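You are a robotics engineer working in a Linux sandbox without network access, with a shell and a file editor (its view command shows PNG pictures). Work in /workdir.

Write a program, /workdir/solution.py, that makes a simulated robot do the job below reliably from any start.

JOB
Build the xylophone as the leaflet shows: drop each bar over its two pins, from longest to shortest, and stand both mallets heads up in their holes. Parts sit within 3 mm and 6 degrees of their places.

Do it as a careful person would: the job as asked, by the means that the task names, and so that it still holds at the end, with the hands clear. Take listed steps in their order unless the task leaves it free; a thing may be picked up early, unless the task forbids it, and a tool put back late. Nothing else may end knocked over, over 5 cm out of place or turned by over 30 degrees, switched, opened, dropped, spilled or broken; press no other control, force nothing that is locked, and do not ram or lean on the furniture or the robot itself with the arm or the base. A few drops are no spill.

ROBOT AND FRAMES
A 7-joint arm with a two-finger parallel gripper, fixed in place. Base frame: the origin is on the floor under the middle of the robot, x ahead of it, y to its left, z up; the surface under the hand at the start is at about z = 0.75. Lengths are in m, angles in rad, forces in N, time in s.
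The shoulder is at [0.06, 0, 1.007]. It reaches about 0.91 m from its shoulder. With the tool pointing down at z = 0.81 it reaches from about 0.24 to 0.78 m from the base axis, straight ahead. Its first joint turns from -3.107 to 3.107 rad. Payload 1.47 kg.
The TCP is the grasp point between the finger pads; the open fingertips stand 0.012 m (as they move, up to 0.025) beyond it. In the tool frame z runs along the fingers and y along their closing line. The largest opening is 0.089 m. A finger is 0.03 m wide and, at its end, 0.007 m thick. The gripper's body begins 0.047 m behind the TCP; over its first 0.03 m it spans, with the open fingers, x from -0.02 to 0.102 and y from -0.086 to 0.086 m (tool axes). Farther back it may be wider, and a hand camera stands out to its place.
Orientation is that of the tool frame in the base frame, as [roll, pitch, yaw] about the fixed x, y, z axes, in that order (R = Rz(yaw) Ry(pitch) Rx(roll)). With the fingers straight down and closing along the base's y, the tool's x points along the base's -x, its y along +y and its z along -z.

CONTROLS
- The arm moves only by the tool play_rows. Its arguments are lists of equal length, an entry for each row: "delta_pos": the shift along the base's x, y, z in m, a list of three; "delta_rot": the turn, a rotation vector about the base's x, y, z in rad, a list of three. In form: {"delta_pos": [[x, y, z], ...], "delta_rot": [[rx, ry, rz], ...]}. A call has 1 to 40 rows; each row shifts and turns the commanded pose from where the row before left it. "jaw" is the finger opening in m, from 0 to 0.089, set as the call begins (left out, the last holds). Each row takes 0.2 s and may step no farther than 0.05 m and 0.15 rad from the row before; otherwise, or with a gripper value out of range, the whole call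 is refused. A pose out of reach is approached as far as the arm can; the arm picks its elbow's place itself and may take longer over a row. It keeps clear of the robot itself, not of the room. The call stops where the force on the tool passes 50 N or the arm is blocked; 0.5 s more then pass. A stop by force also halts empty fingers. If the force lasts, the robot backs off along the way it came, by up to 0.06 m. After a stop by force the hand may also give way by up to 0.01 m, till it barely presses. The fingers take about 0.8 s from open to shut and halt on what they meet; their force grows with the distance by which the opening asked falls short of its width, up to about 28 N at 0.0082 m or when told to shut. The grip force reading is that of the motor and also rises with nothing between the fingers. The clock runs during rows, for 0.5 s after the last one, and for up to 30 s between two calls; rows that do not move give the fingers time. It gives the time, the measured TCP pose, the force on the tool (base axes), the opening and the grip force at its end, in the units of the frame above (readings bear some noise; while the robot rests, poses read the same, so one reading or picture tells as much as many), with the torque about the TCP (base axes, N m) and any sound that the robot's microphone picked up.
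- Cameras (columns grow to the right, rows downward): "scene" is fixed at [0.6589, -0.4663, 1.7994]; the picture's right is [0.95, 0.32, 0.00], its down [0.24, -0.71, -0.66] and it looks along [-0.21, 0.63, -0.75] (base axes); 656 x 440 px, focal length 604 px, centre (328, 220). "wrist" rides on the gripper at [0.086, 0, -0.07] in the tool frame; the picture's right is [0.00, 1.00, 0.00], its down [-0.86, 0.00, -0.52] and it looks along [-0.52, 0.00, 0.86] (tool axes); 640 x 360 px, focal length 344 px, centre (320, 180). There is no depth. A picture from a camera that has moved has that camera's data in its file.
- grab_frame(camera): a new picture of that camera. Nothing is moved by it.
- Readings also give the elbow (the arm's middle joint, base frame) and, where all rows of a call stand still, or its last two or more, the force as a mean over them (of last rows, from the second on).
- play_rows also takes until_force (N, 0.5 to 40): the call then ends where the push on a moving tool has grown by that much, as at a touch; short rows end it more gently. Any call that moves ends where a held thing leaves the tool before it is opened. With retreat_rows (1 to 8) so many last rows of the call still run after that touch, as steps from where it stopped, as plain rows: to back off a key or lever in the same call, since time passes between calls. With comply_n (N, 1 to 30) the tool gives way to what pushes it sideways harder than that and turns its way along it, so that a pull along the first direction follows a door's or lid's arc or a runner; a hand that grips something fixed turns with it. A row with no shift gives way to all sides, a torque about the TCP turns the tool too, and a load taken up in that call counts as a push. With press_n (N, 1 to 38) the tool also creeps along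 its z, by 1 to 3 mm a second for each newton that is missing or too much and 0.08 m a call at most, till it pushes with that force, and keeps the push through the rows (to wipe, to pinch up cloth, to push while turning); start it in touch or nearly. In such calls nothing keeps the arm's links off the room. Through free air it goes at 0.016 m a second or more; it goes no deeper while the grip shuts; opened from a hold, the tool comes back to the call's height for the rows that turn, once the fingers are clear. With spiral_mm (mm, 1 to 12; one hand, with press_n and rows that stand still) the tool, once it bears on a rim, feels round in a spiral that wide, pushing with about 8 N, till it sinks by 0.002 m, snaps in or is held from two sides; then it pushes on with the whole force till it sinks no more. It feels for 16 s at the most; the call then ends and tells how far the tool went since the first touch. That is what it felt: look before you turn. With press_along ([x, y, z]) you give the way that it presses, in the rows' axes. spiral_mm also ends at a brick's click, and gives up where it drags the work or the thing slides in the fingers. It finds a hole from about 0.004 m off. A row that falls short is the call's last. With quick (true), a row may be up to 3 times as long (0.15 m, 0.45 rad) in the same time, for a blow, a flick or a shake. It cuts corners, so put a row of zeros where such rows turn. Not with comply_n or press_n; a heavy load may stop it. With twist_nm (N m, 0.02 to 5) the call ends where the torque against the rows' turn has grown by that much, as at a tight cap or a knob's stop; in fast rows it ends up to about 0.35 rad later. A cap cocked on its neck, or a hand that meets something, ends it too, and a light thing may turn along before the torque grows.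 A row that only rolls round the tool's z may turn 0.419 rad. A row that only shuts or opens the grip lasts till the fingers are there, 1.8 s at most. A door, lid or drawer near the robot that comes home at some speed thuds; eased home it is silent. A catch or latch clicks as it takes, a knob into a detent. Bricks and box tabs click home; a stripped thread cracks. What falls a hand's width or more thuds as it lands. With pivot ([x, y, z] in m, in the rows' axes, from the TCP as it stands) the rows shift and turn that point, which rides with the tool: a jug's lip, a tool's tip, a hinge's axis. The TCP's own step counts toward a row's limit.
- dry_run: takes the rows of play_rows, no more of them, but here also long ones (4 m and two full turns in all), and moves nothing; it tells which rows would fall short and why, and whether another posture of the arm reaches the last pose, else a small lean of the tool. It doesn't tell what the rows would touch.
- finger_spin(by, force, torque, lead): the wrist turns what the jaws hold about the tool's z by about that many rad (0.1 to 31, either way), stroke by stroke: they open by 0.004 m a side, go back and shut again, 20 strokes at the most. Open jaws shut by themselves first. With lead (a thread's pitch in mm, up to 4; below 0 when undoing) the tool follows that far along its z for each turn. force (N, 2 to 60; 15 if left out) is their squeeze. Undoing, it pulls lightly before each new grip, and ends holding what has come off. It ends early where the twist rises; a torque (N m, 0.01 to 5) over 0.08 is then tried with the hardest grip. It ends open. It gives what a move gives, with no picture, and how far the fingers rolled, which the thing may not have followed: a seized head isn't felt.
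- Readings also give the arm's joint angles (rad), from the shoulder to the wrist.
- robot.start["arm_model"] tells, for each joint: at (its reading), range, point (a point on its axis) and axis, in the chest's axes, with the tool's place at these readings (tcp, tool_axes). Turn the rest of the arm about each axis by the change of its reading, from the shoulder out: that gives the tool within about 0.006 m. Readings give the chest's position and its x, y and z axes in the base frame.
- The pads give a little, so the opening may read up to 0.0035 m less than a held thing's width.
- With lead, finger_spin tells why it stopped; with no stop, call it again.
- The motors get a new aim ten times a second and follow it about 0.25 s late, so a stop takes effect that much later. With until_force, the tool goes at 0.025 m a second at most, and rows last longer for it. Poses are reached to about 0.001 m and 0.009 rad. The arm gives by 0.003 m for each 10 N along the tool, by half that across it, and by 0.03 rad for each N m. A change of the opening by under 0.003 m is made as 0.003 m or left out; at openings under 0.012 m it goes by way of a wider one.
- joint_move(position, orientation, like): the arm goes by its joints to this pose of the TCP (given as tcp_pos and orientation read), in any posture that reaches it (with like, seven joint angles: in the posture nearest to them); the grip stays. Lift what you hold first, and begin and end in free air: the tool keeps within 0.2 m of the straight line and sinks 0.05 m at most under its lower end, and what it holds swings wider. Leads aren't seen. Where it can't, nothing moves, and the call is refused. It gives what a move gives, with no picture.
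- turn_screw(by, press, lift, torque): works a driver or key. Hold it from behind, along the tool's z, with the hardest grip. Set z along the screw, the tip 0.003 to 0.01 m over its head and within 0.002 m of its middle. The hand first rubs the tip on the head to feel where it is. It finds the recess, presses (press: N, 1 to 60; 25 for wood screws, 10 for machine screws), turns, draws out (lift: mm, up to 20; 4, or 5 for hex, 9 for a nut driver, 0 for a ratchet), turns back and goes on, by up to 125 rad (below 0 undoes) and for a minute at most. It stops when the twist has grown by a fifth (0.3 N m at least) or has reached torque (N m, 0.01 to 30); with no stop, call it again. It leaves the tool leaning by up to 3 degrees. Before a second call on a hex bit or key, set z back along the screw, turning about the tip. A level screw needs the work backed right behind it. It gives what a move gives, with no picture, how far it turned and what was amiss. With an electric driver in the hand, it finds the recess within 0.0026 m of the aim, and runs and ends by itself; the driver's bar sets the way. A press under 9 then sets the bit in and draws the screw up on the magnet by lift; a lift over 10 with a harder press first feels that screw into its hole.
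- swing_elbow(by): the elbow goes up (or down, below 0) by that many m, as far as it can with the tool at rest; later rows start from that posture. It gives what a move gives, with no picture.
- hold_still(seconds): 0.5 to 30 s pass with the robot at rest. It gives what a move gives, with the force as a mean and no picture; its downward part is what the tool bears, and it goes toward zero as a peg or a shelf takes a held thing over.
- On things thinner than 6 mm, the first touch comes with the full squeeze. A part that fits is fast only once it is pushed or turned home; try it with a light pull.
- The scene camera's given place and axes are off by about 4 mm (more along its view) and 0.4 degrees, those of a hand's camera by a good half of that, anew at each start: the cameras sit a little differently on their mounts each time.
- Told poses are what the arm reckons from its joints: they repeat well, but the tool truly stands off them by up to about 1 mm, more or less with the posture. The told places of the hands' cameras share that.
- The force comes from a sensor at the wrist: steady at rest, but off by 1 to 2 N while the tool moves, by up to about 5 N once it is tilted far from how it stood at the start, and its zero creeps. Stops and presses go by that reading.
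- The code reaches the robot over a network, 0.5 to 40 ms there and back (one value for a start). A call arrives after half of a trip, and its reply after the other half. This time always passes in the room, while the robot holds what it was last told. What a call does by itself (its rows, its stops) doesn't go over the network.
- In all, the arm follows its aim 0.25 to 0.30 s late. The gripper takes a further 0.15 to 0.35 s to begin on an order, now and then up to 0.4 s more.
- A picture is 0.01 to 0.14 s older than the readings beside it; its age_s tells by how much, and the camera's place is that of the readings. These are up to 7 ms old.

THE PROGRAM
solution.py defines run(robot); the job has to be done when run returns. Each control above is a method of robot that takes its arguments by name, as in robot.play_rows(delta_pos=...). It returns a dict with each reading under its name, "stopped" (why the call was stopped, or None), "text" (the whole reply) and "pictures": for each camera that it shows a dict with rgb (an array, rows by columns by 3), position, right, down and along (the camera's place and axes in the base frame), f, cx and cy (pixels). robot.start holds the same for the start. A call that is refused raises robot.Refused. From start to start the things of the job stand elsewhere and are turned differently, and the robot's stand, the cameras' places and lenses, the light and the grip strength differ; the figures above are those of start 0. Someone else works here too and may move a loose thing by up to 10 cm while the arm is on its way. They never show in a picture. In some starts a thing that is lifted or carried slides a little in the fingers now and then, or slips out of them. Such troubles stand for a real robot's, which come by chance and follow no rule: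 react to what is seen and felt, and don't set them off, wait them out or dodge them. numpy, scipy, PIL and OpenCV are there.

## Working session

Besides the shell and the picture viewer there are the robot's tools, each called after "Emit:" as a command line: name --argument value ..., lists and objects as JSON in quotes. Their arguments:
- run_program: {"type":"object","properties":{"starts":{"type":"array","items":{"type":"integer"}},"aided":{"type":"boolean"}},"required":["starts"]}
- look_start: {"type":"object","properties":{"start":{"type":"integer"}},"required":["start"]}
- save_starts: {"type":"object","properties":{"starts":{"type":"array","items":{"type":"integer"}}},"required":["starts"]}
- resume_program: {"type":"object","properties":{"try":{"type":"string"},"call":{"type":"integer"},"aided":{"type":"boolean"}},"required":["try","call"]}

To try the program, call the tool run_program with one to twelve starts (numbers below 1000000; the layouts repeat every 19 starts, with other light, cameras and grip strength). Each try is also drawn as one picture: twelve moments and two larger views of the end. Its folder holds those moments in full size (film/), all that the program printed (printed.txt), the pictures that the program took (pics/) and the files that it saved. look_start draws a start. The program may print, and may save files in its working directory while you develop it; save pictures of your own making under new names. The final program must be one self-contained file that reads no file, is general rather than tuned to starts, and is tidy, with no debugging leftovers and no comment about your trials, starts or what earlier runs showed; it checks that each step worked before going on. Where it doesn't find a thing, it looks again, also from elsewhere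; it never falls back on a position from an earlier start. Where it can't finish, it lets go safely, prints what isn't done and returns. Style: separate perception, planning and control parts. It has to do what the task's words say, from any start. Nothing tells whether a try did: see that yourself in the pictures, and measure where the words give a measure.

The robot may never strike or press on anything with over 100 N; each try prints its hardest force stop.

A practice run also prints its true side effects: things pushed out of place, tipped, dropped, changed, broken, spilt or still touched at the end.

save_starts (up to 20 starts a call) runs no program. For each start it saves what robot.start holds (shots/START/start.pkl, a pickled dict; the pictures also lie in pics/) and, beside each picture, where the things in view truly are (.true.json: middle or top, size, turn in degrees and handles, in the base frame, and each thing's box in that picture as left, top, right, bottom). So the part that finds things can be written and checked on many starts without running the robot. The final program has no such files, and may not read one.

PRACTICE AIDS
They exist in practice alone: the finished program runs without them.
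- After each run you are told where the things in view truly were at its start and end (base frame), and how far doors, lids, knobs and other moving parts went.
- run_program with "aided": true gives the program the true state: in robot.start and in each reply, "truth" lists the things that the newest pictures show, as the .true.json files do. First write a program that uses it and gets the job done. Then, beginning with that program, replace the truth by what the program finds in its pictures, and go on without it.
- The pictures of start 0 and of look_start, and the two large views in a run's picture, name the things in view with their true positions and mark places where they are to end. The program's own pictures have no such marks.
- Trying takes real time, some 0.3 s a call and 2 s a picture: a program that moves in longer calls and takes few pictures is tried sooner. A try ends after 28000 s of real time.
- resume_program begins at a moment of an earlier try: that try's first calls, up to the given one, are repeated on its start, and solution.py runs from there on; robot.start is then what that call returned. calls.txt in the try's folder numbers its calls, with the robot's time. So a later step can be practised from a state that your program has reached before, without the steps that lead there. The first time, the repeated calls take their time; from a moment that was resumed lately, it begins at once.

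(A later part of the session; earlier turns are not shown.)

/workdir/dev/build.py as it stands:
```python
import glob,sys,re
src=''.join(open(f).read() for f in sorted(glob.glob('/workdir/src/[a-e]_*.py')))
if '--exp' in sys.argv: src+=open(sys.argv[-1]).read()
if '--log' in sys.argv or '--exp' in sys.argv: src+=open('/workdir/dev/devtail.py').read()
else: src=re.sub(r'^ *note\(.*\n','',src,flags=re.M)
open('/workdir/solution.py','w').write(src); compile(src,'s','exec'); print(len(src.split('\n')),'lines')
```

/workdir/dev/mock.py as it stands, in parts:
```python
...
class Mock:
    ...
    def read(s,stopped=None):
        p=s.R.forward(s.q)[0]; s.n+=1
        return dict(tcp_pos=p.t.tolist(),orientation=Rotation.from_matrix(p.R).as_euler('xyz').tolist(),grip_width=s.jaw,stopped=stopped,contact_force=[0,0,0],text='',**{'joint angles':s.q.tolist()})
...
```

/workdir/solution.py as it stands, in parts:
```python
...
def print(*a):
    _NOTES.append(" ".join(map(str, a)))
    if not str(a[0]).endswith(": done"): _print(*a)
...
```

```bash
cd /workdir && sed -n 1,330p src/b_see.py
```

```text
# =============================================================================
# Perception
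# =============================================================================

class View:
    """A picture, its camera's pose, and the solids that are known to be in the way."""

    def __init__(self, picture, screens=(), mount_error=Pose()):
        self.image = np.asarray(picture["rgb"], np.float32)
        axes = np.column_stack([picture["right"], picture["down"], picture["along"]])
        self.told = Pose(Rotation.from_matrix(axes).as_matrix(), picture["position"])
        self.camera = self.told @ mount_error
        self.focal = picture["f"]
        self.centre = np.array([picture["cx"], picture["cy"]]) - 0.5
        self.screens = list(screens)

    def behind(self, solids, margin=0.002):
        """The same view with these solids in the way too."""
        view = copy.copy(self)
        view.screens = self.screens + [box.grown(margin) for box in solids]
        return view

    def project(self, points):
        seen = self.camera.local(points)
        return self.centre + self.focal * seen[..., :2] / np.maximum(seen[..., 2:], 1e-3)

    def shows(self, points, screens=(), border=3):
        pixels = self.project(points)
        shown = ((pixels > border) & (pixels < np.array(self.image.shape[1::-1]) - 1 - border)).all(-1)
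        for box in itertools.chain(self.screens, screens):
            shown[shown] = ~box.hides(self.camera.t, points[shown])
        return shown

    def colours(self, pixels):
        grid = pixels.reshape(len(pixels), -1, 2).astype(np.float32)
        colours = cv2.remap(self.image, grid, None, cv2.INTER_LINEAR, borderMode=cv2.BORDER_REPLICATE)
        return colours.reshape(*pixels.shape[:-1], 3)


class TopView:
    """A picture redrawn from above, as if all in it lay at one height."""

    def __init__(self, view, z, cell, centre, radius):
        self.z, self.cell = z, cell
        self.corner = np.asarray(centre[:2]) - radius
        rows, columns = np.indices((int(2 * radius / cell),) * 2)
        points = self.point(np.stack([columns, rows], -1))
        self.image = view.colours(view.project(points))
        self.valid = view.shows(points, border=0)

    def point(self, cells):
        places = self.corner + self.cell * np.asarray(cells)
        return np.concatenate([places, np.full_like(places[..., :1], self.z)], -1)

    def peaks(self, score, apart, count):
        """The (column, row) of the highest peaks that lie at least so far apart."""
        score, found = score.copy(), []
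        while len(found) < count and score.max() > 0:
            found.append(cv2.minMaxLoc(score)[3])
            cv2.circle(score, found[-1], int(apart / self.cell), 0, -1)
        return found

    def match(self, terms, size, turns, apart, count, full_circle=True):
        """The best (score, pose) of a pattern, which is given as (map, region, weight) terms.

        A region tells from x and y in the pattern's axes what belongs to it; the score is
        the weighted sum of the maps' means over their regions.
        """
        span = self.cell * np.arange(-int(size / self.cell), int(size / self.cell) + 1)
        east, north = np.meshgrid(span, span)
        maps = {id(values): values for values, _, _ in terms}
        best, best_yaw = np.zeros((2,) + self.valid.shape, np.float32)
        for yaw in np.arange(turns) * (2 * np.pi if full_circle else np.pi) / turns:
            x, y = east * np.cos(yaw) + north * np.sin(yaw), north * np.cos(yaw) - east * np.sin(yaw)
            kernels = dict.fromkeys(maps, 0)
            for values, region, weight in terms:
                inside = region(x, y)
                kernels[id(values)] += weight * inside / max(1, inside.sum())
            score = sum(cv2.filter2D(maps[key], -1, np.float32(kernels[key])) for key in maps)
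            best_yaw[score > best] = yaw
            best = np.maximum(best, score)
        return [(best[row, column], Pose(turn(best_yaw[row, column] * Z), self.point((column, row))))
                for column, row in self.peaks(best, apart, count)]

    def masked(self, values, unseen=0.0):
        return np.where(self.valid, values, unseen).astype(np.float32)

    def lightness(self):
        light = np.log(self.image[..., :2].mean(-1) + 30)
        return self.masked(light, np.median(light))


def hue_and_saturation(colours):
    hsv = cv2.cvtColor(np.float32(colours).reshape(-1, 1, 3) / 255, cv2.COLOR_RGB2HSV)
    hsv = hsv.reshape(np.shape(colours))
    return hsv[..., 0], hsv[..., 1]


def hue_gap(hue, other):
    return np.abs((hue - other + 180) % 360 - 180)


def ramp(values, low, high):
    return np.clip((values - low) / (high - low), 0, 1)


def warmth(colours):
    return (colours[..., 0] - colours[..., 2]) / (colours.sum(-1) + 30)


def triangulate(views, points):
    """Where the sight lines through the points meet, and by how much they miss it."""
    across = [np.eye(3) - np.outer(way, way)
              for way in (unit(point - view.camera.t) for view, point in zip(views, points))]
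    meeting = np.linalg.solve(sum(across), sum(a @ view.camera.t for a, view in zip(across, views)))
    return meeting, max(np.linalg.norm(a @ (meeting - view.camera.t)) for a, view in zip(across, views))


# ---- fitting a model's outline to the edges in pictures ----

EdgeMatch = namedtuple("EdgeMatch", "point normal miss found part")
EDGE_CONTRAST = 5.0        # grey levels a pixel
EDGE_NOISE = 1.5           # pixels; it allows for errors that neighbouring samples share


def match_edges(view, model, pose, reach):
    """For each visible outline sample, how many pixels off the nearest clear edge lies."""
    edges = model.edges(pose.local(view.camera.t))
    shown = view.shows(pose.place(edges.point), [box.at(pose) for box in model.screens])
    local, along, brighter, part = (column[shown] for column in edges)
    if not shown.any():
        return EdgeMatch(local, np.zeros((0, 2)), np.zeros(0), np.zeros(0, bool), part)
    pixels = view.project(pose.place(local))
    run = unit(view.project(pose.place(local + 1e-4 * along)) - pixels)
    normal = run[:, ::-1] * (1, -1)
    sign = np.sign(((view.project(pose.place(local + 1e-4 * brighter)) - pixels) * normal).sum(1))

    steps = np.arange(-reach - 1, reach + 1.1, 0.5)
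    line = pixels[:, None] + steps[:, None] * normal[:, None]
    profile = np.mean([view.colours(line + k * run[:, None]) for k in (-1, 0, 1)], axis=0)
    slope = profile[:, 2:] - profile[:, :-2]
    strength = np.linalg.norm(slope, axis=2) / np.sqrt(3)
    strength[slope[..., 0] * sign[:, None] < 0] = 0
    before, here, after = strength[:, :-2], strength[:, 1:-1], strength[:, 2:]
    peak = (here > before) & (here >= after) & (here > EDGE_CONTRAST)
    merit = peak * np.sqrt(here) * np.exp(-(steps[2:-2] / reach) ** 2)
    best = np.arange(len(pixels)), merit.argmax(1)
    fine = 0.25 * (after[best] - before[best]) / np.maximum(2 * here[best] - before[best] - after[best], 1e-6)
    return EdgeMatch(local, normal, steps[2:-2][best[1]] + np.clip(fine, -0.25, 0.25), peak[best], part)


def edge_equations(view, model, pose, reach):
    """Weighted linear equations for a step of the pose (6 unknowns) and of the camera (6 more)."""
    match = match_edges(view, model, pose, reach)
    seen = view.camera.local(pose.place(match.point))
    pull = view.focal / seen[:, 2:] * np.c_[match.normal, -(match.normal * seen[:, :2]).sum(1) / seen[:, 2]]
    pull_local = pull @ view.camera.R.T @ pose.R
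    rows = np.c_[pull_local, np.cross(match.point, pull_local), -pull, -np.cross(seen, pull), match.miss]
    weight = match.found / np.sqrt(1 + (match.miss / (0.3 * reach)) ** 2) / EDGE_NOISE
    return rows * weight[:, None]


def fit_pose(model, pose, views, spread, reaches=(6, 4, 3, 2, 2), anchor=None):
    """The pose whose outline fits the views; it is drawn to the anchor within `spread`."""
    anchor, prior = anchor or pose, np.diag(1 / np.asarray(spread))
    for reach in reaches:
        rows = np.vstack([edge_equations(view, model, pose, reach) for view in views])
        step = np.linalg.lstsq(np.vstack([rows[:, :6], prior]),
                               np.r_[rows[:, 12], prior @ pose.offset(anchor)], rcond=None)[0]
        pose = pose.nudged(step)
    return pose


def support(model, pose, views, tolerance=1.0):
    """For each part in view, and for "all", the share of its outline that lies on an edge."""
    matches = [match_edges(view, model, pose, 2) for view in views]
    good = np.concatenate([match.found & (np.abs(match.miss) < tolerance) for match in matches])
    part = np.concatenate([match.part for match in matches])
    shares = {name: good[part == name].mean() for name in set(part) if (part == name).sum() >= 6}
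    return {**shares, "all": good.sum() / max(len(good), 30)}


def merit(model, pose, views, tolerance):
    """The support with each part counted alike."""
    return np.mean(list(support(model, pose, views, tolerance).values()))


# ---- the frame ----

ON_TABLE = (0.02, 0.02, 0.0006, 0.002, 0.002, 0.1)


def level(pose):
    """The same place and heading, flat on the table."""
    return Pose(turn(heading(pose.R[:, 0]) * Z), (pose.t[0], pose.t[1], TABLE_Z))


def frame_guesses(view, centre, radius, filled):
    """Poses at which warm wood, grey felt and the seated bars' colours lie as on the frame."""
    top = TopView(view, TABLE_Z + FRAME.BLOCK[3] + (0.006 if filled else 0), 0.003, centre, radius)
    hue, saturation = hue_and_saturation(top.image)
    wood = top.masked(ramp(warmth(top.image), 0.04, 0.16) * (hue_gap(hue, 38) < 24), 0.4)
    light = top.lightness()
    seated = [slot for slot in filled if slot.model is not MALLET]
    covered = max((slot.pose.t[0] + 0.016 for slot in seated), default=FRAME.PLATE[1])

    def off_rail(x, y):
        return np.abs(y) - np.interp(x, (-0.2, 0.2), [FRAME.rail(1, end)[1] for end in (-0.2, 0.2)])

    def bare(x):
        return (x > covered) & (x < FRAME.BLOCK[0])

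    def on(x, y, part, margin=0.0):
        return (x > part[0] - margin) & (x < part[1] + margin) & (np.abs(y) < part[2] + margin)

    def socket(x, y):
        return np.hypot(x - FRAME.SOCKET_X, np.abs(y) - FRAME.SOCKET_Y) < SOCKET.RADIUS

    def around(x, y):
        body = on(x, y, FRAME.BLOCK, 0.004) | on(x, y, FRAME.PLATE, 0.004) | (np.abs(x) < 0.19) & (off_rail(x, y) < 0.01)
        return (np.abs(x) < 0.22) & (np.abs(y) < 0.09) & ~body & ~on(x, y, (FRAME.PLATE[1], covered, 0.09))

    def felt(x, y):
        return bare(x) & (np.abs(off_rail(x, y)) < 0.004)

    def under(slot):
        return lambda x, y: (np.abs(x - slot.pose.t[0]) < Bar.WIDTH / 2) & (np.abs(y) < slot.model.length / 2)

    share = 1 - len(seated) / len(BARS)
    terms = [(wood, lambda x, y: bare(x) & (off_rail(x, y) < -0.008), share),
             (wood, felt, -0.7 * share), (light, felt, -0.6 * share),
             (wood, lambda x, y: on(x, y, FRAME.BLOCK), 0.4),
             (light, lambda x, y: on(x, y, FRAME.BLOCK), 1.0 + 0.6 * share), (light, socket, -1.0),
             (light, lambda x, y: on(x, y, FRAME.PLATE), 0.6),
             (wood, around, -0.7), (light, around, -0.6)]
    for wave in (np.cos, np.sin):
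        tint = top.masked(wave(np.radians(hue)) * ramp(saturation, 0.15, 0.4))
        terms += [(tint, under(slot), 0.35 * wave(np.radians(slot.model.hue))) for slot in seated]
    return [level(pose) for _, pose in top.match(terms, 0.24, 120, 0.02, 6)]


def fit_frame(guess, views, reaches=(8, 6, 4, 3, 2, 2)):
    return fit_pose(FRAME, guess, views, ON_TABLE, reaches, anchor=level(guess))


def fit_mount(frame, mount_error, views):
    """The frame's pose, the wrist camera's error on its mount, and how well they fit each view.

    At the end each view gets a small error of its own, as the arm stands a little off its readings.
    """
    errors = [mount_error] + [Pose()] * len(views)
    for reach, slack in ((8, 0.1), (6, 0.1), (4, 0.1), (3, 0.5), (2, 1), (2, 1), (2, 1)):
        spread = np.r_[0.02, 0.02, 0.0002, 0.001, 0.001, 0.1, [0.003] * 3, [0.004] * 3,
                       slack * np.tile([0.0004] * 3 + [0.0015] * 3, len(views))]
        wanted = np.concatenate([frame.offset(level(frame))] + [error.offset(Pose()) for error in errors])
        blocks = [np.c_[np.diag(1 / spread), wanted / spread]]
        for view, own_error, own in zip(views, errors[1:], np.eye(len(views))):
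            view.camera = view.told @ errors[0] @ own_error
            rows = edge_equations(view, FRAME, frame, reach)
            blocks.append(np.c_[rows[:, :12], np.kron(own, rows[:, 6:12]), rows[:, 12]])
        rows = np.vstack(blocks)
        steps = np.linalg.lstsq(rows[:, :-1], rows[:, -1], rcond=None)[0].reshape(-1, 6)
        frame, *errors = (pose.nudged(step) for pose, step in zip([frame] + errors, steps))
    return frame, errors[0], [support(FRAME, frame, [view], 0.7)["all"] for view in views]


def calibrate_mount(frame, views):
    """The best of the fits that begin with the camera at several depths on its mount."""
    best = fit_mount(frame, Pose(), views)
    for depth in (-0.002, 0.002, -0.004, 0.004, -0.006, 0.006, 0.0):
        best = max(best, fit_mount(best[0], Pose(t=depth * Z), views), key=lambda fit: sum(fit[2]))
    return best


def follow_frame(frame, view):
    """The frame's pose as a near view shows it, or None if it no longer stands there."""
    spread = (0.0015, 0.0015, 0.0006, 0.002, 0.002, 0.006)
    fits = [fit_pose(FRAME, frame, [view], spread, reaches, anchor=level(frame))
            for reaches in ((2, 2, 2), (6, 4, 3, 2, 2), (16, 12, 8, 6, 4, 3, 2, 2))]
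    best = max(fits, key=lambda pose: merit(FRAME, pose, [view], 1.0))
    return best if support(FRAME, best, [view])["all"] > 0.45 else None


# ---- bars ----

LYING_Z = TABLE_Z + 0.024       # about the height of things that lie on their boards
LOOSE = (0.01, 0.01, 0.01, 0.5, 0.3, 0.3)


def bar_guesses(view, bar, centre, radius):
    """Poses of strips with this bar's colour and size, the best first."""
    top = TopView(view, LYING_Z, 0.004, centre, radius)
    slack = 14 if hue_gap(bar.hue, 35) < 15 else bar.hue_slack      # orange and yellow are close to wood
    like = top.masked(ramp(hue_gap(hue_and_saturation(top.image)[0], bar.hue), slack, slack / 3)
                      * ramp(np.ptp(top.image, axis=-1), 15, 90))

    def within(x, y, margin):
        return (np.abs(x) < bar.length / 2 + margin) & (np.abs(y) < bar.WIDTH / 2 + margin)

    terms = [(like, lambda x, y: within(x, y, -0.002), 1.0),
             (like, lambda x, y: within(x, y, 0.03) & ~within(x, y, 0.012), -1.5)]
    return [pose for score, pose in top.match(terms, 0.115, 24, 0.07, 3, full_circle=False) if score > 0.12]


def find_holes(view, centre, radius):
    """Small spots that differ from a plain surround: their places and that surround's colours."""
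    top = TopView(view, centre[2], 0.001, centre, radius)
    smooth = cv2.GaussianBlur(top.image, None, 1.2)
    ring = np.array([np.roll(smooth, (round(7 * np.sin(a)), round(7 * np.cos(a))), (0, 1))
                     for a in np.arange(8) * np.pi / 4])
    surround = ring.mean(0)
    contrast = np.linalg.norm(smooth - surround, axis=-1)
    unevenness = np.linalg.norm(ring - surround, axis=-1).max(0)
    score = top.masked((contrast - unevenness - 8) / (np.linalg.norm(surround, axis=-1) + 40) - 0.05)
    holes = []
    for column, row in top.peaks(score * (hue_and_saturation(surround)[1] > 0.06), 0.008, 40):
        rows, columns = np.mgrid[row - 5:row + 6, column - 5:column + 6].clip(0, len(score) - 1)
        weight = np.linalg.norm(smooth[rows, columns] - surround[row, column], axis=-1)
        weight = ramp(weight / weight.max(), 0.35, 0.6)
        middle = np.average(columns, weights=weight), np.average(rows, weights=weight)
        holes.append((top.point(middle), surround[row, column]))
    return holes


def hole_pairs(view, holes, bar):
    """The pairs of holes that may be this bar's, the likeliest first."""
    mine = [point for point, colour in holes if hue_gap(hue_and_saturation(colour)[0], bar.hue) < bar.hue_slack]
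    pairs = []
    for first, second in itertools.combinations(mine, 2):
        stretch = np.linalg.norm(second - first) / (2 * bar.node)
```

```bash
cd /workdir && sed -n 330,610p src/b_see.py
```

```text
        stretch = np.linalg.norm(second - first) / (2 * bar.node)
        if not 0.75 < stretch < 1.45:
            continue
        line = first + np.r_[-0.22, np.linspace(0.15, 0.85, 9), 1.22][:, None] * (second - first)
        line = line[view.shows(line)]
        hue = hue_and_saturation(view.colours(view.project(line)))[0] if len(line) > 5 else np.full(1, np.nan)
        gaps = np.sort(hue_gap(hue, bar.hue)) / bar.hue_slack
        if gaps[-3:][0] < 1:
            pairs.append((2 * gaps.mean() + abs(stretch - 1) / 0.15, np.array([first, second])))
    return [pair for _, pair in sorted(pairs, key=lambda scored: scored[0])[:3]]


def pose_from_holes(pair):
    return Pose(axes_along(pair[1] - pair[0]), pair.mean(0))


def fit_bar(bar, guess, views):
    """The bar's pose and how well it fits; of the guess, only the line of the holes counts."""
    rolled = [guess.nudged(np.r_[0, 0, 0, roll, 0, 0]) for roll in np.radians(np.arange(-54, 55, 6))]
    rolled.sort(key=lambda pose: -support(bar, pose, views, 1.6)["all"])
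    fits = [fit_pose(bar, pose, views, LOOSE, (3, 3, 2, 2)) for pose in [guess] + rolled[:2]]
    return max(((pose, support(bar, pose, views)["all"]) for pose in fits), key=lambda fit: fit[1])


def bars_from_two_views(views, centre, bars):
    """The poses of those of the bars that both views show."""
    holes = [find_holes(view, centre, 0.22) for view in views]
    poses = {bar: bar_from_two_views(bar, views, holes) for bar in bars}
    return {bar: pose for bar, pose in poses.items() if pose is not None}


def bar_from_two_views(bar, views, holes):
    """The bar's pose, or None unless both views show it at the same place and in its true size."""
    best, best_support = None, 0.55
    for first, second in itertools.product(*(hole_pairs(v, h, bar) for v, h in zip(views, holes))):
        if (first[1] - first[0]) @ (second[1] - second[0]) < 0:
            second = second[::-1]
        points, misses = zip(*(triangulate(views, seen) for seen in zip(first, second)))
        if max(misses) < 0.0015 and abs(np.linalg.norm(points[1] - points[0]) - 2 * bar.node) < 0.002:
            pose, share = fit_bar(bar, pose_from_holes(np.array(points)), views)
            if share > best_support and pose.tilt < 0.95:
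                best, best_support = pose, share
    if best and best.t[2] < TABLE_Z + bar.THICKNESS + 0.0025 and best.tilt < 0.2:     # flat on the table
        return Pose(axes_along(best.R[:, 0]), best.t)
    return best


def roam(model, start, views):
    """Seeks a bar's outline round a rough pose, by jumps at random; gives the best pose and its support."""
    random, centre = np.random.default_rng(0), model.solids[0].pose.t
    fits = [(start, {"all": 0.0})]
    while len(fits) < 16 and fits[0][1]["all"] < 0.95:
        steps = random.normal(size=(40, 6)) * (0.004, 0.004, 0.008, 0.4, 0.25, 0.06)
        steps[:, :3] += centre - turn(steps[:, 3:]) @ centre
        fits.append(search_pose(model, fits[0][0] if len(fits) % 4 else start, views, steps, LOOSE))
        fits.sort(key=lambda fit: -fit[1]["all"])
    return fits[0]


def bar_by_outline(views, centre, bar, obstacles):
    """A bar whose holes don't both show, as it stands on edge or is partly covered; or None."""
    for pair in itertools.product(*(bar_guesses(view, bar, centre, 0.15)[:2] for view in views)):
        middle, miss = triangulate(views, [pose.t for pose in pair])
        if miss > 0.006 or not -0.02 < middle[2] - TABLE_Z < 0.1:
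            continue
        for model in (BarOnEdge(bar), bar):
            pose, shares = roam(model, Pose(pair[0].R, middle + model.THICKNESS / 2 * Z), views)
            hues = [hue_and_saturation(view.colours(view.project(core(model, pose))))[0] for view in views]
            note("outline", type(model).__name__, pose, shares, is_free(model, pose, obstacles), np.median(hue_gap(np.array(hues), bar.hue)))
            if (shares["all"] > 0.86 and shares.get("end", 0) > 0.6 and pose.R[2, 2] > 0.58
                    and np.median(hue_gap(np.array(hues), bar.hue)) < bar.hue_slack and is_free(model, pose, obstacles)):
                return Part(model, pose)
    return None


# ---- mallets ----

ROUND = (0.01, 0.01, 0.01, 1e-4, 0.3, 0.3)


def mallet_guesses(view, centre, radius, cell):
    """Poses of pale sticks with a dark ball at one end, the best first."""
    top = TopView(view, centre[2], cell, centre, radius)
    light = top.lightness()
    hue, saturation = hue_and_saturation(top.image)
    wood = top.masked((hue_gap(hue, 42) < 22) * ramp(saturation, 0.08, 0.2) * ramp(saturation, 0.75, 0.6)
                      * ramp(top.image[..., 0], 70, 120))
    black = top.masked(ramp(top.image.max(-1), 150, 60) * ramp(warmth(top.image), 0.09, 0.03))
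    middle = MALLET.LENGTH / 2

    def beside(x, y, side, near, far):
        return (x < middle - 0.004) & (x > middle - MALLET.SHAFT) & (side * y >= near) & (side * y < far)

    def head(x, y):
        return np.hypot(x - middle - MALLET.HEAD[0], y) < 0.009

    def shaft(x, y):
        return beside(x, y, 1, -0.0035, 0.0035)

    def past_tip(x, y):
        return (np.abs(x - middle - 0.009) < 0.005) & (np.abs(y) < 0.004)

    terms = [(light, shaft, 1.6), (light, head, -0.4), (light, past_tip, -0.2),
             (wood, shaft, 0.6), (wood, head, -0.3), (black, head, 0.6), (black, shaft, -0.6)]
    for side in (-1, 1):
        flank = lambda x, y, side=side: beside(x, y, side, 0.008, 0.016)
        terms += [(light, flank, -0.5), (wood, flank, -0.2)]
    return [pose.nudged(np.r_[middle, 0, 0, 0, 0, 0])
            for score, pose in top.match(terms, 0.105, 120, 0.025, 6) if score > 0.9]


def mallet_fits(pose, views):
    """Whether the views show a mallet's outline there, with a black head that stands out from its surround."""
    def colours(points):
        return np.vstack([view.colours(view.project(points)) for view in views])

    out = ring_edges("head", 0 * X, 1.0, span=2.4, count=12).point @ axes_along(-pose.R[:, 0]).T
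    head, surround = (colours(pose.place(MALLET.HEAD) + radius * out) for radius in (0.008, 0.017))
    shaft = colours(pose.place(np.linspace(-0.01 * X, -0.13 * X, 9)))
    distinct = (warmth(surround) - warmth(head) > 0.035) | (surround.sum(-1) > 1.3 * head.sum(-1))
    shares = support(MALLET, pose, views, 2.0)
    return (shares.get("shaft", 0) > 0.62 and shares.get("head", 0) > 0.33 and shares.get("tip", 0) > 0.5
            and distinct.mean() > 0.7 and np.median(head.sum(-1)) < 0.45 * np.median(shaft.sum(-1)))


def mallets_in(view, centre, radius):
    """The mallets that a wrist view shows at about the centre's height."""
    fits = [fit_pose(MALLET, guess, [view], (0.01, 0.01, 0.003, 1e-4, 0.04, 0.3), (7, 5, 4, 3, 2, 2))
            for guess in mallet_guesses(view, centre, radius, 0.002)]
    return [pose for pose in fits if mallet_fits(pose, [view])]


def mallet_from_two_views(views, centre, obstacles):
    """A lying mallet, or None unless both views show it at the same place."""
    for pair in itertools.product(*(mallets_in(view, centre, 0.2) for view in views)):
        (tip, head), misses = zip(*(triangulate(views, [pose.place(point) for pose in pair])
                                    for point in (0 * X, MALLET.HEAD)))
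        if max(misses) < 0.003 and abs(np.linalg.norm(tip - head) + MALLET.HEAD[0]) < 0.008:
            pose = fit_pose(MALLET, Pose(axes_along(tip - head), tip), views, ROUND, (4, 3, 2, 2))
            if mallet_fits(pose, views) and abs(pose.R[2, 0]) < 0.8 and is_free(MALLET, pose, obstacles):
                return Part(MALLET, pose)
    return None


def leads(view, model, centre):
    """The places at which one view seems to show a loose part, the likeliest first."""
    if model is MALLET:
        return [pose.place(MALLET.MIDDLE) for pose in mallets_in(view, centre, 0.3)[:2]]
    pairs = [pair.mean(0) for pair in hole_pairs(view, find_holes(view, centre, 0.3), model)][:2]
    strips = [pose.t for pose in bar_guesses(view, model, centre, 0.3)[:1]]
    return pairs + [strip for strip in strips if all(np.linalg.norm(strip - pair) > 0.03 for pair in pairs)]


# ---- what the hand holds, and what lies near where it is expected ----

def search_pose(model, expected, views, steps, spread):
    """Fits from the best few of the poses that the steps lead to; gives the pose and its support."""
    starts = sorted((expected.nudged(step) for step in steps), key=lambda pose: -merit(model, pose, views, 2.0))
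    fits = [fit_pose(model, pose, views, spread, (6, 4, 3, 2, 2)) for pose in starts[:6]]
    best = max(fits, key=lambda pose: merit(model, pose, views, 0.8))
    return best, support(model, best, views)


def pad_slides(pivot, along, across, tilts):
    """The steps by which a thing may have slid and swung between the pads."""
    for x, z, pitch in itertools.product(along, across, tilts):
        yield np.r_[np.array([x, 0, z]) + pivot - turn(pitch * Y) @ pivot, 0, pitch, 0]


def held_bar(bar, expected, view, tool):
    """The pose of the bar between the fingers, or None."""
    def sure(shares):
        return shares.get("hole", 0) > 0.55 and shares.get("side", 0) > 0.55

    spread = (0.004, 0.002, 0.002, 0.01, 0.06, 0.03)
    pose = fit_pose(bar, expected, [view], spread, (8, 6, 4, 3, 2, 2))
    if sure(support(bar, pose, [view])):
        return pose
    steps = pad_slides(expected.local(tool.place(0.02 * Z)), np.arange(-0.024, 0.025, 0.002),
                       (-0.005, -0.0025, 0, 0.0025), np.arange(-0.36, 0.37, 0.06))
    pose, shares = search_pose(bar, expected, [view], steps, spread)
    return pose if sure(shares) else None


def held_mallet(expected, view, tool):
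    """The pose of the mallet between the fingers, or None."""
    def sure(shares):
        return shares.get("tip", 0) > 0.5 and shares.get("shaft", 0) > 0.5

    pose = fit_pose(MALLET, expected, [view], (0.002, 0.002, 0.001, 1e-4, 0.012, 0.02), (5, 4, 3, 2, 2))
    if sure(support(MALLET, pose, [view])):
        return pose
    steps = pad_slides(expected.local(tool.place(0.012 * Z)), np.arange(-0.02, 0.021, 0.0015),
                       (0,), np.arange(-0.4, 0.41, 0.05))
    pose, shares = search_pose(MALLET, expected, [view], steps, (0.005, 0.002, 0.005, 1e-4, 0.06, 0.02))
    return pose if sure(shares) else None


def held_part(view, model, expected, tool):
    return held_mallet(expected, view, tool) if model is MALLET else held_bar(model, expected, view, tool)


def still_there(view, model, pose):
    """The pose of a loose part as a near view shows it, or None if it has gone from there."""
    now = fit_pose(model, pose, [view], (0.002, 0.002, 0.0005, 0.01, 0.01, 0.02), (5, 4, 3, 2))
    note("pre", pose.offset(now), support(model, now, [view]))
    return now if support(model, now, [view], 1.8)["all"] > 0.5 else None


def with_tip_at_height(mallet, view, z, tool):
    """The held mallet's pose once a touch has told the height of its tip."""
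    eye = view.camera.t
    tip = eye + (mallet.t - eye) * (z - eye[2]) / (mallet.t[2] - eye[2])
    pinched = mallet.place(mallet.local(tool.t) * X)
    return Pose(axes_along(tip - pinched, mallet.R[:, 2]), tip)


def socket_centre(view, expected):
    """The middle of a socket's rim, which lies near the expected point and at its height."""
    pose = fit_pose(SOCKET, Pose(t=expected), [view], (0.004, 0.004) + (1e-5,) * 4, (8, 5, 3, 2, 2))
    note("socket", pose.t - expected, support(SOCKET, pose, [view]))
    return pose.t if support(SOCKET, pose, [view]).get("socket", 0) > 0.5 else expected


def standing_mallet(views, stand):
    """The pose of a mallet that stands in its socket, leaning as far as that allows; and its support."""
    leans = (np.r_[0, 0, 0, 0, pitch, yaw] for pitch, yaw in itertools.product(np.arange(-0.06, 0.061, 0.015), repeat=2))
    pose, _ = search_pose(MALLET, stand, views, leans, (0.003, 0.001, 0.001, 1e-4, 0.03, 0.03))
    return pose, support(MALLET, pose, views, 1.3)


def lean_of(views, stand):
    """How far the head of a standing mallet is off upright, as a vector."""
    pose, shares = standing_mallet(views, stand)
    note("lean", stand.offset(pose), shares)
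    return (pose.place(MALLET.HEAD) - stand.place(MALLET.HEAD)) * (1, 1, 0)


def is_at(model, pose, place):
    """Whether a measured pose is that of a part in its place; a single view tells heights roughly."""
    shift = pose.place(model.MIDDLE) - place.place(model.MIDDLE)
    cosine = pose.R[:, 0] @ place.R[:, 0]
    if model is MALLET:
        return cosine > np.cos(0.1) and np.linalg.norm(shift) < 0.008
    return abs(cosine) > np.cos(0.06) and pose.tilt < 0.08 and np.all(np.abs(shift) < (0.0035, 0.0035, 0.0045))


def shows_in_place(view, model, place):
    """Whether the view shows a bar on its seat, or a mallet in its socket."""
    if model is MALLET:
        pose, shares = standing_mallet([view], place)
        seen = shares.get("shaft", 0) > 0.68 and shares.get("head", 0) > 0.5
    else:
        pose = fit_pose(model, place, [view], (0.003, 0.003, 0.002, 0.02, 0.05, 0.05), (5, 4, 3, 2, 2))
        shares = support(model, pose, [view])
        seen = shares.get("side", 0) > 0.65 and shares.get("end", 1) > 0.45
    note("in place", model.name, place.offset(pose), shares)
    return seen and is_at(model, pose, place)


def bare_places(view, centre):
    """Level poses on bare table with room for a part and the fingers, the nearest first."""
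    top = TopView(view, TABLE_Z, 0.004, centre, 0.35)
    image, light = cv2.GaussianBlur(top.image, None, 0.8), top.lightness()
    tint = image / (image.sum(-1, keepdims=True) + 1)
    grey = top.valid & (hue_and_saturation(image)[1] < 0.25) & (image.max(-1) > 50)
    if not grey.any():
        return []
    busy = top.masked((cv2.morphologyEx(light, cv2.MORPH_GRADIENT, np.ones((3, 3))) > 0.22)
                      | (np.abs(tint - np.median(tint[grey], axis=0)).sum(-1) > 0.07)
                      | (np.abs(light - np.median(light[grey])) > 0.4), 1.0)
    points = top.point(np.stack(np.indices(busy.shape)[::-1], -1))
    nearness = top.masked(1 - np.linalg.norm(points[..., :2] - centre[:2], axis=-1))
    terms = [(nearness, lambda x, y: np.hypot(x, y) < 0.01, 1.0),
             (busy, lambda x, y: (np.abs(x) < 0.1) & (np.abs(y) < 0.04), -8.0)]
    return [pose for score, pose in top.match(terms, 0.11, 12, 0.04, 6, full_circle=False) if score > 0.55]
```

```bash
cd /workdir && sed -n 10,160p src/c_plan.py; cat src/d_ctl.py
```

```text
def steps_through(start, poses, step=0.045):
    """Poses on straight lines through the given ones, no farther apart than a row may go."""
    steps = []
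    for pose in poses:
        shift, rotation = pose.t - start.t, turn_vector(pose.R @ start.R.T)
        count = int(np.ceil(max(np.linalg.norm(shift) / step, np.linalg.norm(rotation) / 0.14) - 0.01))
        steps += [Pose(turn(share * rotation) @ start.R, start.t + share * shift)
                  for share in np.linspace(0, 1, count + 1)[1:]]
        start = pose if count else start
    return steps


class Reach:
    """The arm's kinematics: which poses it reaches, and by which way."""

    STRETCH = 0.642         # from the shoulder to the wrist, a little short of a straight arm
    INNER = 0.6             # swings from place to place stay within this radius
    MAST = (-0.1025, 0.17)  # the post on the robot's own stand
    MAST_RADIUS, LINK_RADIUS, SHOULDER_RADIUS = 0.02, 0.045, 0.065
    ELBOW_SWINGS = (0.0, 0.12, -0.12, 0.16, 0.19)

    def __init__(self, start):
        model = start["arm_model"]
        self.at, self.range = np.array(model["at"]), np.array(model["range"])
        chest = Pose(np.transpose(start["chest axes"]), start["chest position"])
        self.points, self.axes = chest.place(model["point"]), unit(np.array(model["axis"]) @ chest.R.T)
        self.home = tool_pose(start)
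        self.shoulder = self.points[0]
        self.heads = []     # those of the standing mallets, which the forearm has to pass
        self.solved = {}

    def bearing(self, point):
        return heading(point - self.shoulder)

    def radius(self, point):
        return np.linalg.norm((point - self.shoulder)[:2])

    def outward(self, point):
        return unit((point - self.shoulder) * (1, 1, 0))

    # ---- postures ----

    def forward(self, joints):
        """The tool's pose, and a point and the direction of each joint's axis."""
        moved, points, axes = Pose(), [], []
        for point, axis, R in zip(self.points, self.axes, turn(self.axes * (joints - self.at)[:, None])):
            points.append(moved.place(point))
            axes.append(moved.R @ axis)
            moved = moved @ Pose(R, point - R @ point)
        return moved @ self.home, np.array(points), np.array(axes)

    def converge(self, joints, tool, aside=None):
        """The joint angles near these that give the tool's pose, or None.

        The elbow ends so far to the right of upright, or else where the least motion takes it.
        """
        for _ in range(25):
            pose, points, axes = self.forward(joints)
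            jacobian = np.c_[np.cross(axes, pose.t - points), 0.3 * axes].T
            error = np.r_[tool.t - pose.t, 0.3 * turn_vector(tool.R @ pose.R.T)]
            if aside == 0:
                jacobian, error = np.vstack([jacobian, 0.3 * (np.arange(7) == 2)]), np.r_[error, -0.3 * joints[2]]
            elif aside:
                right = np.cross(self.outward(points[5]), Z)
                jacobian = np.vstack([jacobian, np.cross(axes, points[3] - points) @ right * (np.arange(7) < 3)])
                error = np.r_[error, aside - (points[3] - self.shoulder) @ right]
            if np.linalg.norm(error) < 5e-4:
                return joints if np.linalg.norm(points[5] - points[1]) < self.STRETCH + 0.004 * (aside is None) else None
            step = jacobian.T @ np.linalg.solve(jacobian @ jacobian.T + 1e-4 * np.eye(len(error)), error)
            joints = joints + step / max(1, np.abs(step).max() / 0.5)
        return None

    def posture(self, tool, aside):
        """The joint angles for a pose with the elbow so far to the right of upright, or None."""
        bearing = self.bearing(backed_off(tool, 0.2).t)
        guess = (bearing - 5 * aside, 0.3 + 4 * abs(aside), 6 * aside, 1.7, 0, 1.1, wrap(bearing - tool_angles(tool.R)[0]))
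        joints = self.converge(np.array(guess), tool, aside)
        return None if joints is None or abs(joints[4]) > 2.0 else np.r_[joints[:6], wrap(joints[6])]

    def joints(self, tool):
        """The joint angles for a pose, or None. The elbow is upright unless it has to give room."""
        key = np.round(np.r_[tool.t, tool.R.ravel(), len(self.heads)], 3).tobytes()
        if key not in self.solved:
            self.solved[key] = None
            for aside in self.ELBOW_SWINGS:
                joints = self.posture(tool, aside)
                if joints is None and not aside:
                    break
                if joints is not None and self.ease(joints) >= 1:
                    self.solved[key] = joints
                    break
        return self.solved[key]

    def ease(self, joints):
        """How much room a posture leaves round the arm and in its joints: 1 is ample, 0 the least."""
        pose, points, _ = self.forward(joints)
        hand, radii = pose.place(Hand.BALLS[:, :3]), Hand.BALLS[:, 3]
        links = np.vstack([np.linspace(points[k], points[k + 2], 10) for k in (1, 3)] + [points[6]])
        trunk = np.vstack([np.linspace(at_z(self.shoulder, TABLE_Z), self.shoulder, 8), np.linspace(*points[1:3], 8)])
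        to_mast = min(np.linalg.norm(links[:, :2] - self.MAST, axis=1).min() - self.LINK_RADIUS,
                      (np.linalg.norm(hand[:, :2] - self.MAST, axis=1) - radii).min()) - self.MAST_RADIUS
        to_trunk = (np.linalg.norm(hand - trunk[:, None], axis=2) - radii).min() - self.SHOULDER_RADIUS
        to_ends = min((joints - self.range[:, 0]).min(), (self.range[:, 1] - joints).min())
        aside = abs((points[3] - self.shoulder) @ np.cross(self.outward(points[5]), Z))
        to_heads = min([np.linalg.norm(links - head, axis=1).min() for head in self.heads] + [1.0])
        return min((to_mast - 0.015) / 0.028, (to_trunk - 0.015) / 0.025, (to_heads - 0.07) / 0.025,
                   np.interp(to_ends, (-0.35, 0, 0.1), (-0.4, 0.3, 1)), (0.29 - aside) / 0.09)

    def strain(self, *tools):
        """A cost for the posture at these poses: the last joint near its end, the wrist or the elbow straight."""
        cost = 0.0
        for tool in tools:
            joints = self.joints(tool)
            if joints is None:
                return np.inf
            cost = max(cost, 0.1 * abs(joints[6]) + 3 * ramp(abs(joints[6]), 2.4, 3.1)
                       + 2 * ramp(joints[5], 0.35, 0.1) + ramp(joints[3], 0.85, 0.65))
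        return cost

    def best(self, options):
        """Of (cost, poses to reach, plan) options, the plan with the least cost and strain."""
        best, least = None, np.inf
        for cost, tools, plan in sorted(options, key=lambda option: option[0]):
            if cost >= least:
                break
            total = cost + self.strain(*tools)
            if total < least:
                best, least = plan, total
        return best

    # ---- ways ----

    def raised(self, tool, z):
        """The pose lifted to at least z, and shifted as far as the arm needs for that."""
        lifted, out = tool.shifted(max(0.0, z - tool.t[2]) * Z), self.outward(tool.t)
        if self.joints(lifted) is not None:
            return lifted
        ways = [-out] if self.radius(tool.t) > 0.55 else [out, np.cross(out, Z), -out, np.cross(Z, out)]
        shifted = (lifted.shifted(by * way) for by in np.arange(0.015, 0.25, 0.015) for way in ways)
        return next((pose for pose in shifted if self.joints(pose) is not None), lifted)

    def climb(self, tool, z):
        """Poses from this one up to z, as straight as the arm allows."""
        count = int(np.ceil(max(0.0, z - tool.t[2]) / 0.09))
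        return [tool] + [self.raised(tool, height) for height in np.linspace(tool.t[2], z, count + 1)[1:]]

    def route(self, start, twist, goal, z):
        """Poses from start to goal: up to z, round the base without overturning the last joint, down."""
        if np.linalg.norm((goal.t - start.t)[:2]) + 0.1 * np.linalg.norm(start.offset(goal)[3:]) < 0.01:
# =============================================================================
# Control
# =============================================================================

class Setback(Exception):
    """A step didn't work out; it may be tried again."""


class Arm:
    """Moves the tool and takes pictures; keeps track of the commanded pose and of the load."""

    def __init__(self, robot):
        self.robot, self.reading = robot, robot.start
        self.setbacks = (Setback, robot.Refused, np.linalg.LinAlgError)
        self.reach = Reach(robot.start)
        self.aim = self.pose
        self.mount_error = Pose()
        self.load = None        # the model of what the fingers hold
        self.in_hand = Pose()   # its pose in the tool frame

    @property
    def pose(self):
        return tool_pose(self.reading)

    @property
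    def jaw(self):
        return self.reading["grip_width"]

    @property
    def joints(self):
        return np.array(self.reading["joint angles"])

    @property
    def load_pose(self):
        return self.pose @ self.in_hand

    @load_pose.setter
    def load_pose(self, pose):
        self.in_hand = self.pose.inverse() @ pose

    def load_solids(self):
        return solids_at(self.load, self.load_pose) if self.load else []

    def tool_for(self, load_pose):
        return load_pose @ self.in_hand.inverse()

    def check_load(self):
        if self.load is not None and self.jaw < 0.5 * self.load.GRIP_WIDTH:
            self.load = None
            raise Setback("it slipped out of the fingers")

    def scene_view(self):
        return View(self.robot.grab_frame(camera="scene")["pictures"]["scene"])

    def wrist_view(self):
        """A picture from the hand, once that has come to rest."""
        self.reading = self.robot.hold_still(seconds=0.5)
        self.check_load()
        fingers = [box.grown(0.001).at(self.pose) for box in Hand.fingers(self.jaw)]
        return View(self.robot.grab_frame(camera="wrist")["pictures"]["wrist"], fingers, self.mount_error)

    def play(self, poses, step=0.045, **options):
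        """Goes through the poses in straight lines; tells whether it got to the last one."""
        steps = steps_through(self.aim, poses, step)
        for first in range(0, len(steps), 40):
            rows = list(zip([self.aim] + steps[first:], steps[first:first + 40]))
            self.reading = self.robot.play_rows(delta_pos=[(new.t - old.t).tolist() for old, new in rows],
                                                delta_rot=[turn_vector(new.R @ old.R.T).tolist() for old, new in rows],
                                                **options)
            self.aim = rows[-1][1]
            arrived = not self.reading["stopped"] and self.settles()
            # Each move lands a little off its aim, so the readings only slowly correct the book-keeping.
            self.aim = self.aim.nudged(0.15 * self.aim.offset(self.pose)) if arrived else self.pose
            self.check_load()
            if not arrived:
                return False
        return True

    def settles(self):
        """Whether the tool is at its aim, or gets there in a moment."""
        def there():
            lag = self.aim.offset(self.pose)
            return np.linalg.norm(lag[:3]) < 0.003 and np.linalg.norm(lag[3:]) < 0.03

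        if not there():
            self.reading = self.robot.hold_still(seconds=0.5)
        return there()

    def move(self, *poses, **options):
        if not self.play(poses, **options):
            raise Setback(f"the arm fell short ({self.reading['stopped'] or 'out of reach'})")

    def travel(self, goal, z, onward=(), **options):
        """To the goal by way of height z, with the elbow where the way and the moves onward need it."""
        barred = []
        while len(barred) < 4:
            way = self.reach.way(self.aim, self.joints, goal, z, onward, barred)
            if way is None:
                break
            self.move(*way.before, **options)
            if way.halt is None or self.swing(*way.halt):
                return self.move(*way.after, **options)
            barred.append(way.kind)
        raise Setback("the arm finds no way there")

    def swing(self, tool, posture):
        """Goes by the joints to a pose and posture; tells whether the robot found a way."""
        note("elbow", self.joints, posture)
        for pose, joints in self.reach.swing(self.joints, tool, posture):
            try:
                self.reading = self.robot.joint_move(position=pose.t.tolist(), like=joints.tolist(),
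                                                     orientation=Rotation.from_matrix(pose.R).as_euler("xyz").tolist())
            except self.robot.Refused:
                note("refused")
                return False
            self.aim = self.pose
            self.check_load()
        return True

    def feel(self, *poses, force=3.0, step=0.0015):
        """Goes slowly through the poses; tells whether a touch stopped it."""
        return not self.play(poses, step, until_force=force)

    def rise(self, z):
        self.play(self.reach.climb(self.aim, z))

    def set_jaw(self, jaw):
        self.reading = self.robot.play_rows(delta_pos=[[0, 0, 0]], delta_rot=[[0, 0, 0]], jaw=jaw)

    def grip(self, model, pose):
        """Shuts the fingers on a part that lies at this pose."""
        self.set_jaw(0.0)
        if not 0.6 * model.GRIP_WIDTH < self.jaw < model.GRIP_WIDTH + 0.006:
            raise Setback(f"the fingers shut at {self.jaw:.3f} m")
        self.load, self.in_hand = model, squared(model, self.pose.inverse() @ pose)

    def release(self, gap):
        self.load = None
        self.set_jaw(min(Hand.OPEN, self.jaw + gap))
```

```bash
cd /workdir && python3 dev/build.py && (python3 -m pyflakes solution.py || true) && grep -n "note\|CHAOS\|open(\|pickle\|truth\|debug" solution.py; awk 'length>120' solution.py | wc -l; awk 'length>120{print FILENAME":"FNR": "length}' solution.py; python3 - <<'E'
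import ast,re,collections
src=open('/workdir/solution.py').read()
t=ast.parse(src)
defs=[n.name for n in ast.walk(t) if isinstance(n,(ast.FunctionDef,ast.ClassDef))]
for d in set(defs):
    c=len(re.findall(r'\b'+d+r'\b',src))
    if c<2 and not d.startswith('__'): print('unused',d)
names=collections.Counter(re.findall(r'\b[A-Z][A-Z_]{2,}\b',src))
print([n for n,c in names.items() if c<2])
# unused locals
for f in ast.walk(t):
    if isinstance(f,ast.FunctionDef):
        st={n.id for n in ast.walk(f) if isinstance(n,ast.Name) and isinstance(n.ctx,ast.Store)}
        ld={n.id for n in ast.walk(f) if isinstance(n,ast.Name) and isinstance(n.ctx,ast.Load)}
        args={a.arg for a in f.args.args}-{'self','cls'}
        u=(st|args)-ld-{'_'}
        if u: print(f.name,u)
E
```

```text
1992 lines
1717:        """The part if two views of the place show it; other bars there are noted."""
8
solution.py:579: 121
solution.py:758: 121
solution.py:912: 121
solution.py:1040: 121
solution.py:1048: 123
solution.py:1159: 129
solution.py:1286: 126
solution.py:1307: 122
['ZYX', 'INTER_LINEAR', 'BORDER_REPLICATE', 'MORPH_GRADIENT']
lean_of {'shares'}
edges {'eye'}
python3.13: No module named pyflakes
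```

```bash
cd /workdir && cat runs/017_start*/notes.txt | grep " track " | python3 -c "
import sys,re
import numpy as np
P=[];A=[]
for l in sys.stdin:
    m=re.search(r'pin=([\d.]+)',l); a=re.search(r'all=([\d.]+)',l)
    if m: P.append(float(m.group(1)));A.append(float(a.group(1)))
P=np.array(P);print(len(P),np.percentile(P,[0,1,2,5,10,25,50]),np.percentile(A,[0,1,2,5,10,25,50]))
"; ls runs | tail -12
```

```text
248 [0.44   0.57   0.59   0.6335 0.68   0.74   0.84  ] [0.56   0.5847 0.5994 0.68   0.71   0.8    0.88  ]
017_start8026
017_start9027
018_start12
018_start17
018_start2
018_start5
018_start7
018_start9
019_start1
019_start10
019_start16
019_start4
```

```bash
cd /workdir && for r in 014 015 016 017 018 019; do echo $r; cat runs/${r}_start*/notes.txt | grep " track " | grep -v None | python3 -c "
import sys,re
import numpy as np
P=[]
for l in sys.stdin:
    m=re.search(r'pin=([\d.]+)',l)
    if m: P.append(float(m.group(1)))
P=np.sort(P);print(len(P),P[:12])
"; done; for n in 579 758 912 1040 1048 1159 1286 1307; do sed -n ${n}p solution.py; done
```

```text
014
196 [0.56 0.56 0.59 0.59 0.62 0.62 0.65 0.67 0.67 0.68 0.68 0.68]
015
170 [0.44 0.45 0.46 0.47 0.5  0.52 0.57 0.59 0.6  0.61 0.62 0.62]
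016
70 [0.69 0.69 0.75 0.76 0.78 0.78 0.79 0.8  0.8  0.8  0.81 0.82]
017
248 [0.44 0.55 0.57 0.57 0.59 0.59 0.6  0.61 0.61 0.62 0.62 0.63]
018
122 [0.5  0.66 0.66 0.67 0.68 0.68 0.69 0.69 0.69 0.69 0.69 0.7 ]
019
110 [0.09 0.12 0.16 0.16 0.16 0.16 0.19 0.41 0.56 0.59 0.65 0.65]
        body = on(x, y, FRAME.BLOCK, 0.004) | on(x, y, FRAME.PLATE, 0.004) | (np.abs(x) < 0.19) & (off_rail(x, y) < 0.01)
                    and np.median(hue_gap(np.array(hues), bar.hue)) < bar.hue_slack and is_free(model, pose, obstacles)):
    leans = (np.r_[0, 0, 0, 0, pitch, yaw] for pitch, yaw in itertools.product(np.arange(-0.06, 0.061, 0.015), repeat=2))
                return joints if np.linalg.norm(points[5] - points[1]) < self.STRETCH + 0.004 * (aside is None) else None
        guess = (bearing - 5 * aside, 0.3 + 4 * abs(aside), 6 * aside, 1.7, 0, 1.1, wrap(bearing - tool_angles(tool.R)[0]))
        for detour, (stop, halt, extra) in enumerate(((start, start, 0), (front, front, 1), (front, goal, 6), (start, goal, 8))):
                candidates.append((2 * abs(pitch) + 40 * abs(along + 0.008) + 3 * (skew != 0) + 4 * abs(skew) + 3 * abs(twist)
            candidates.append((3 * abs(spin) + 4 * abs(pitch - pitches[0]) + 30 * abs(from_tip - 0.1) + 0.3 * (jaw < 0.02)
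```

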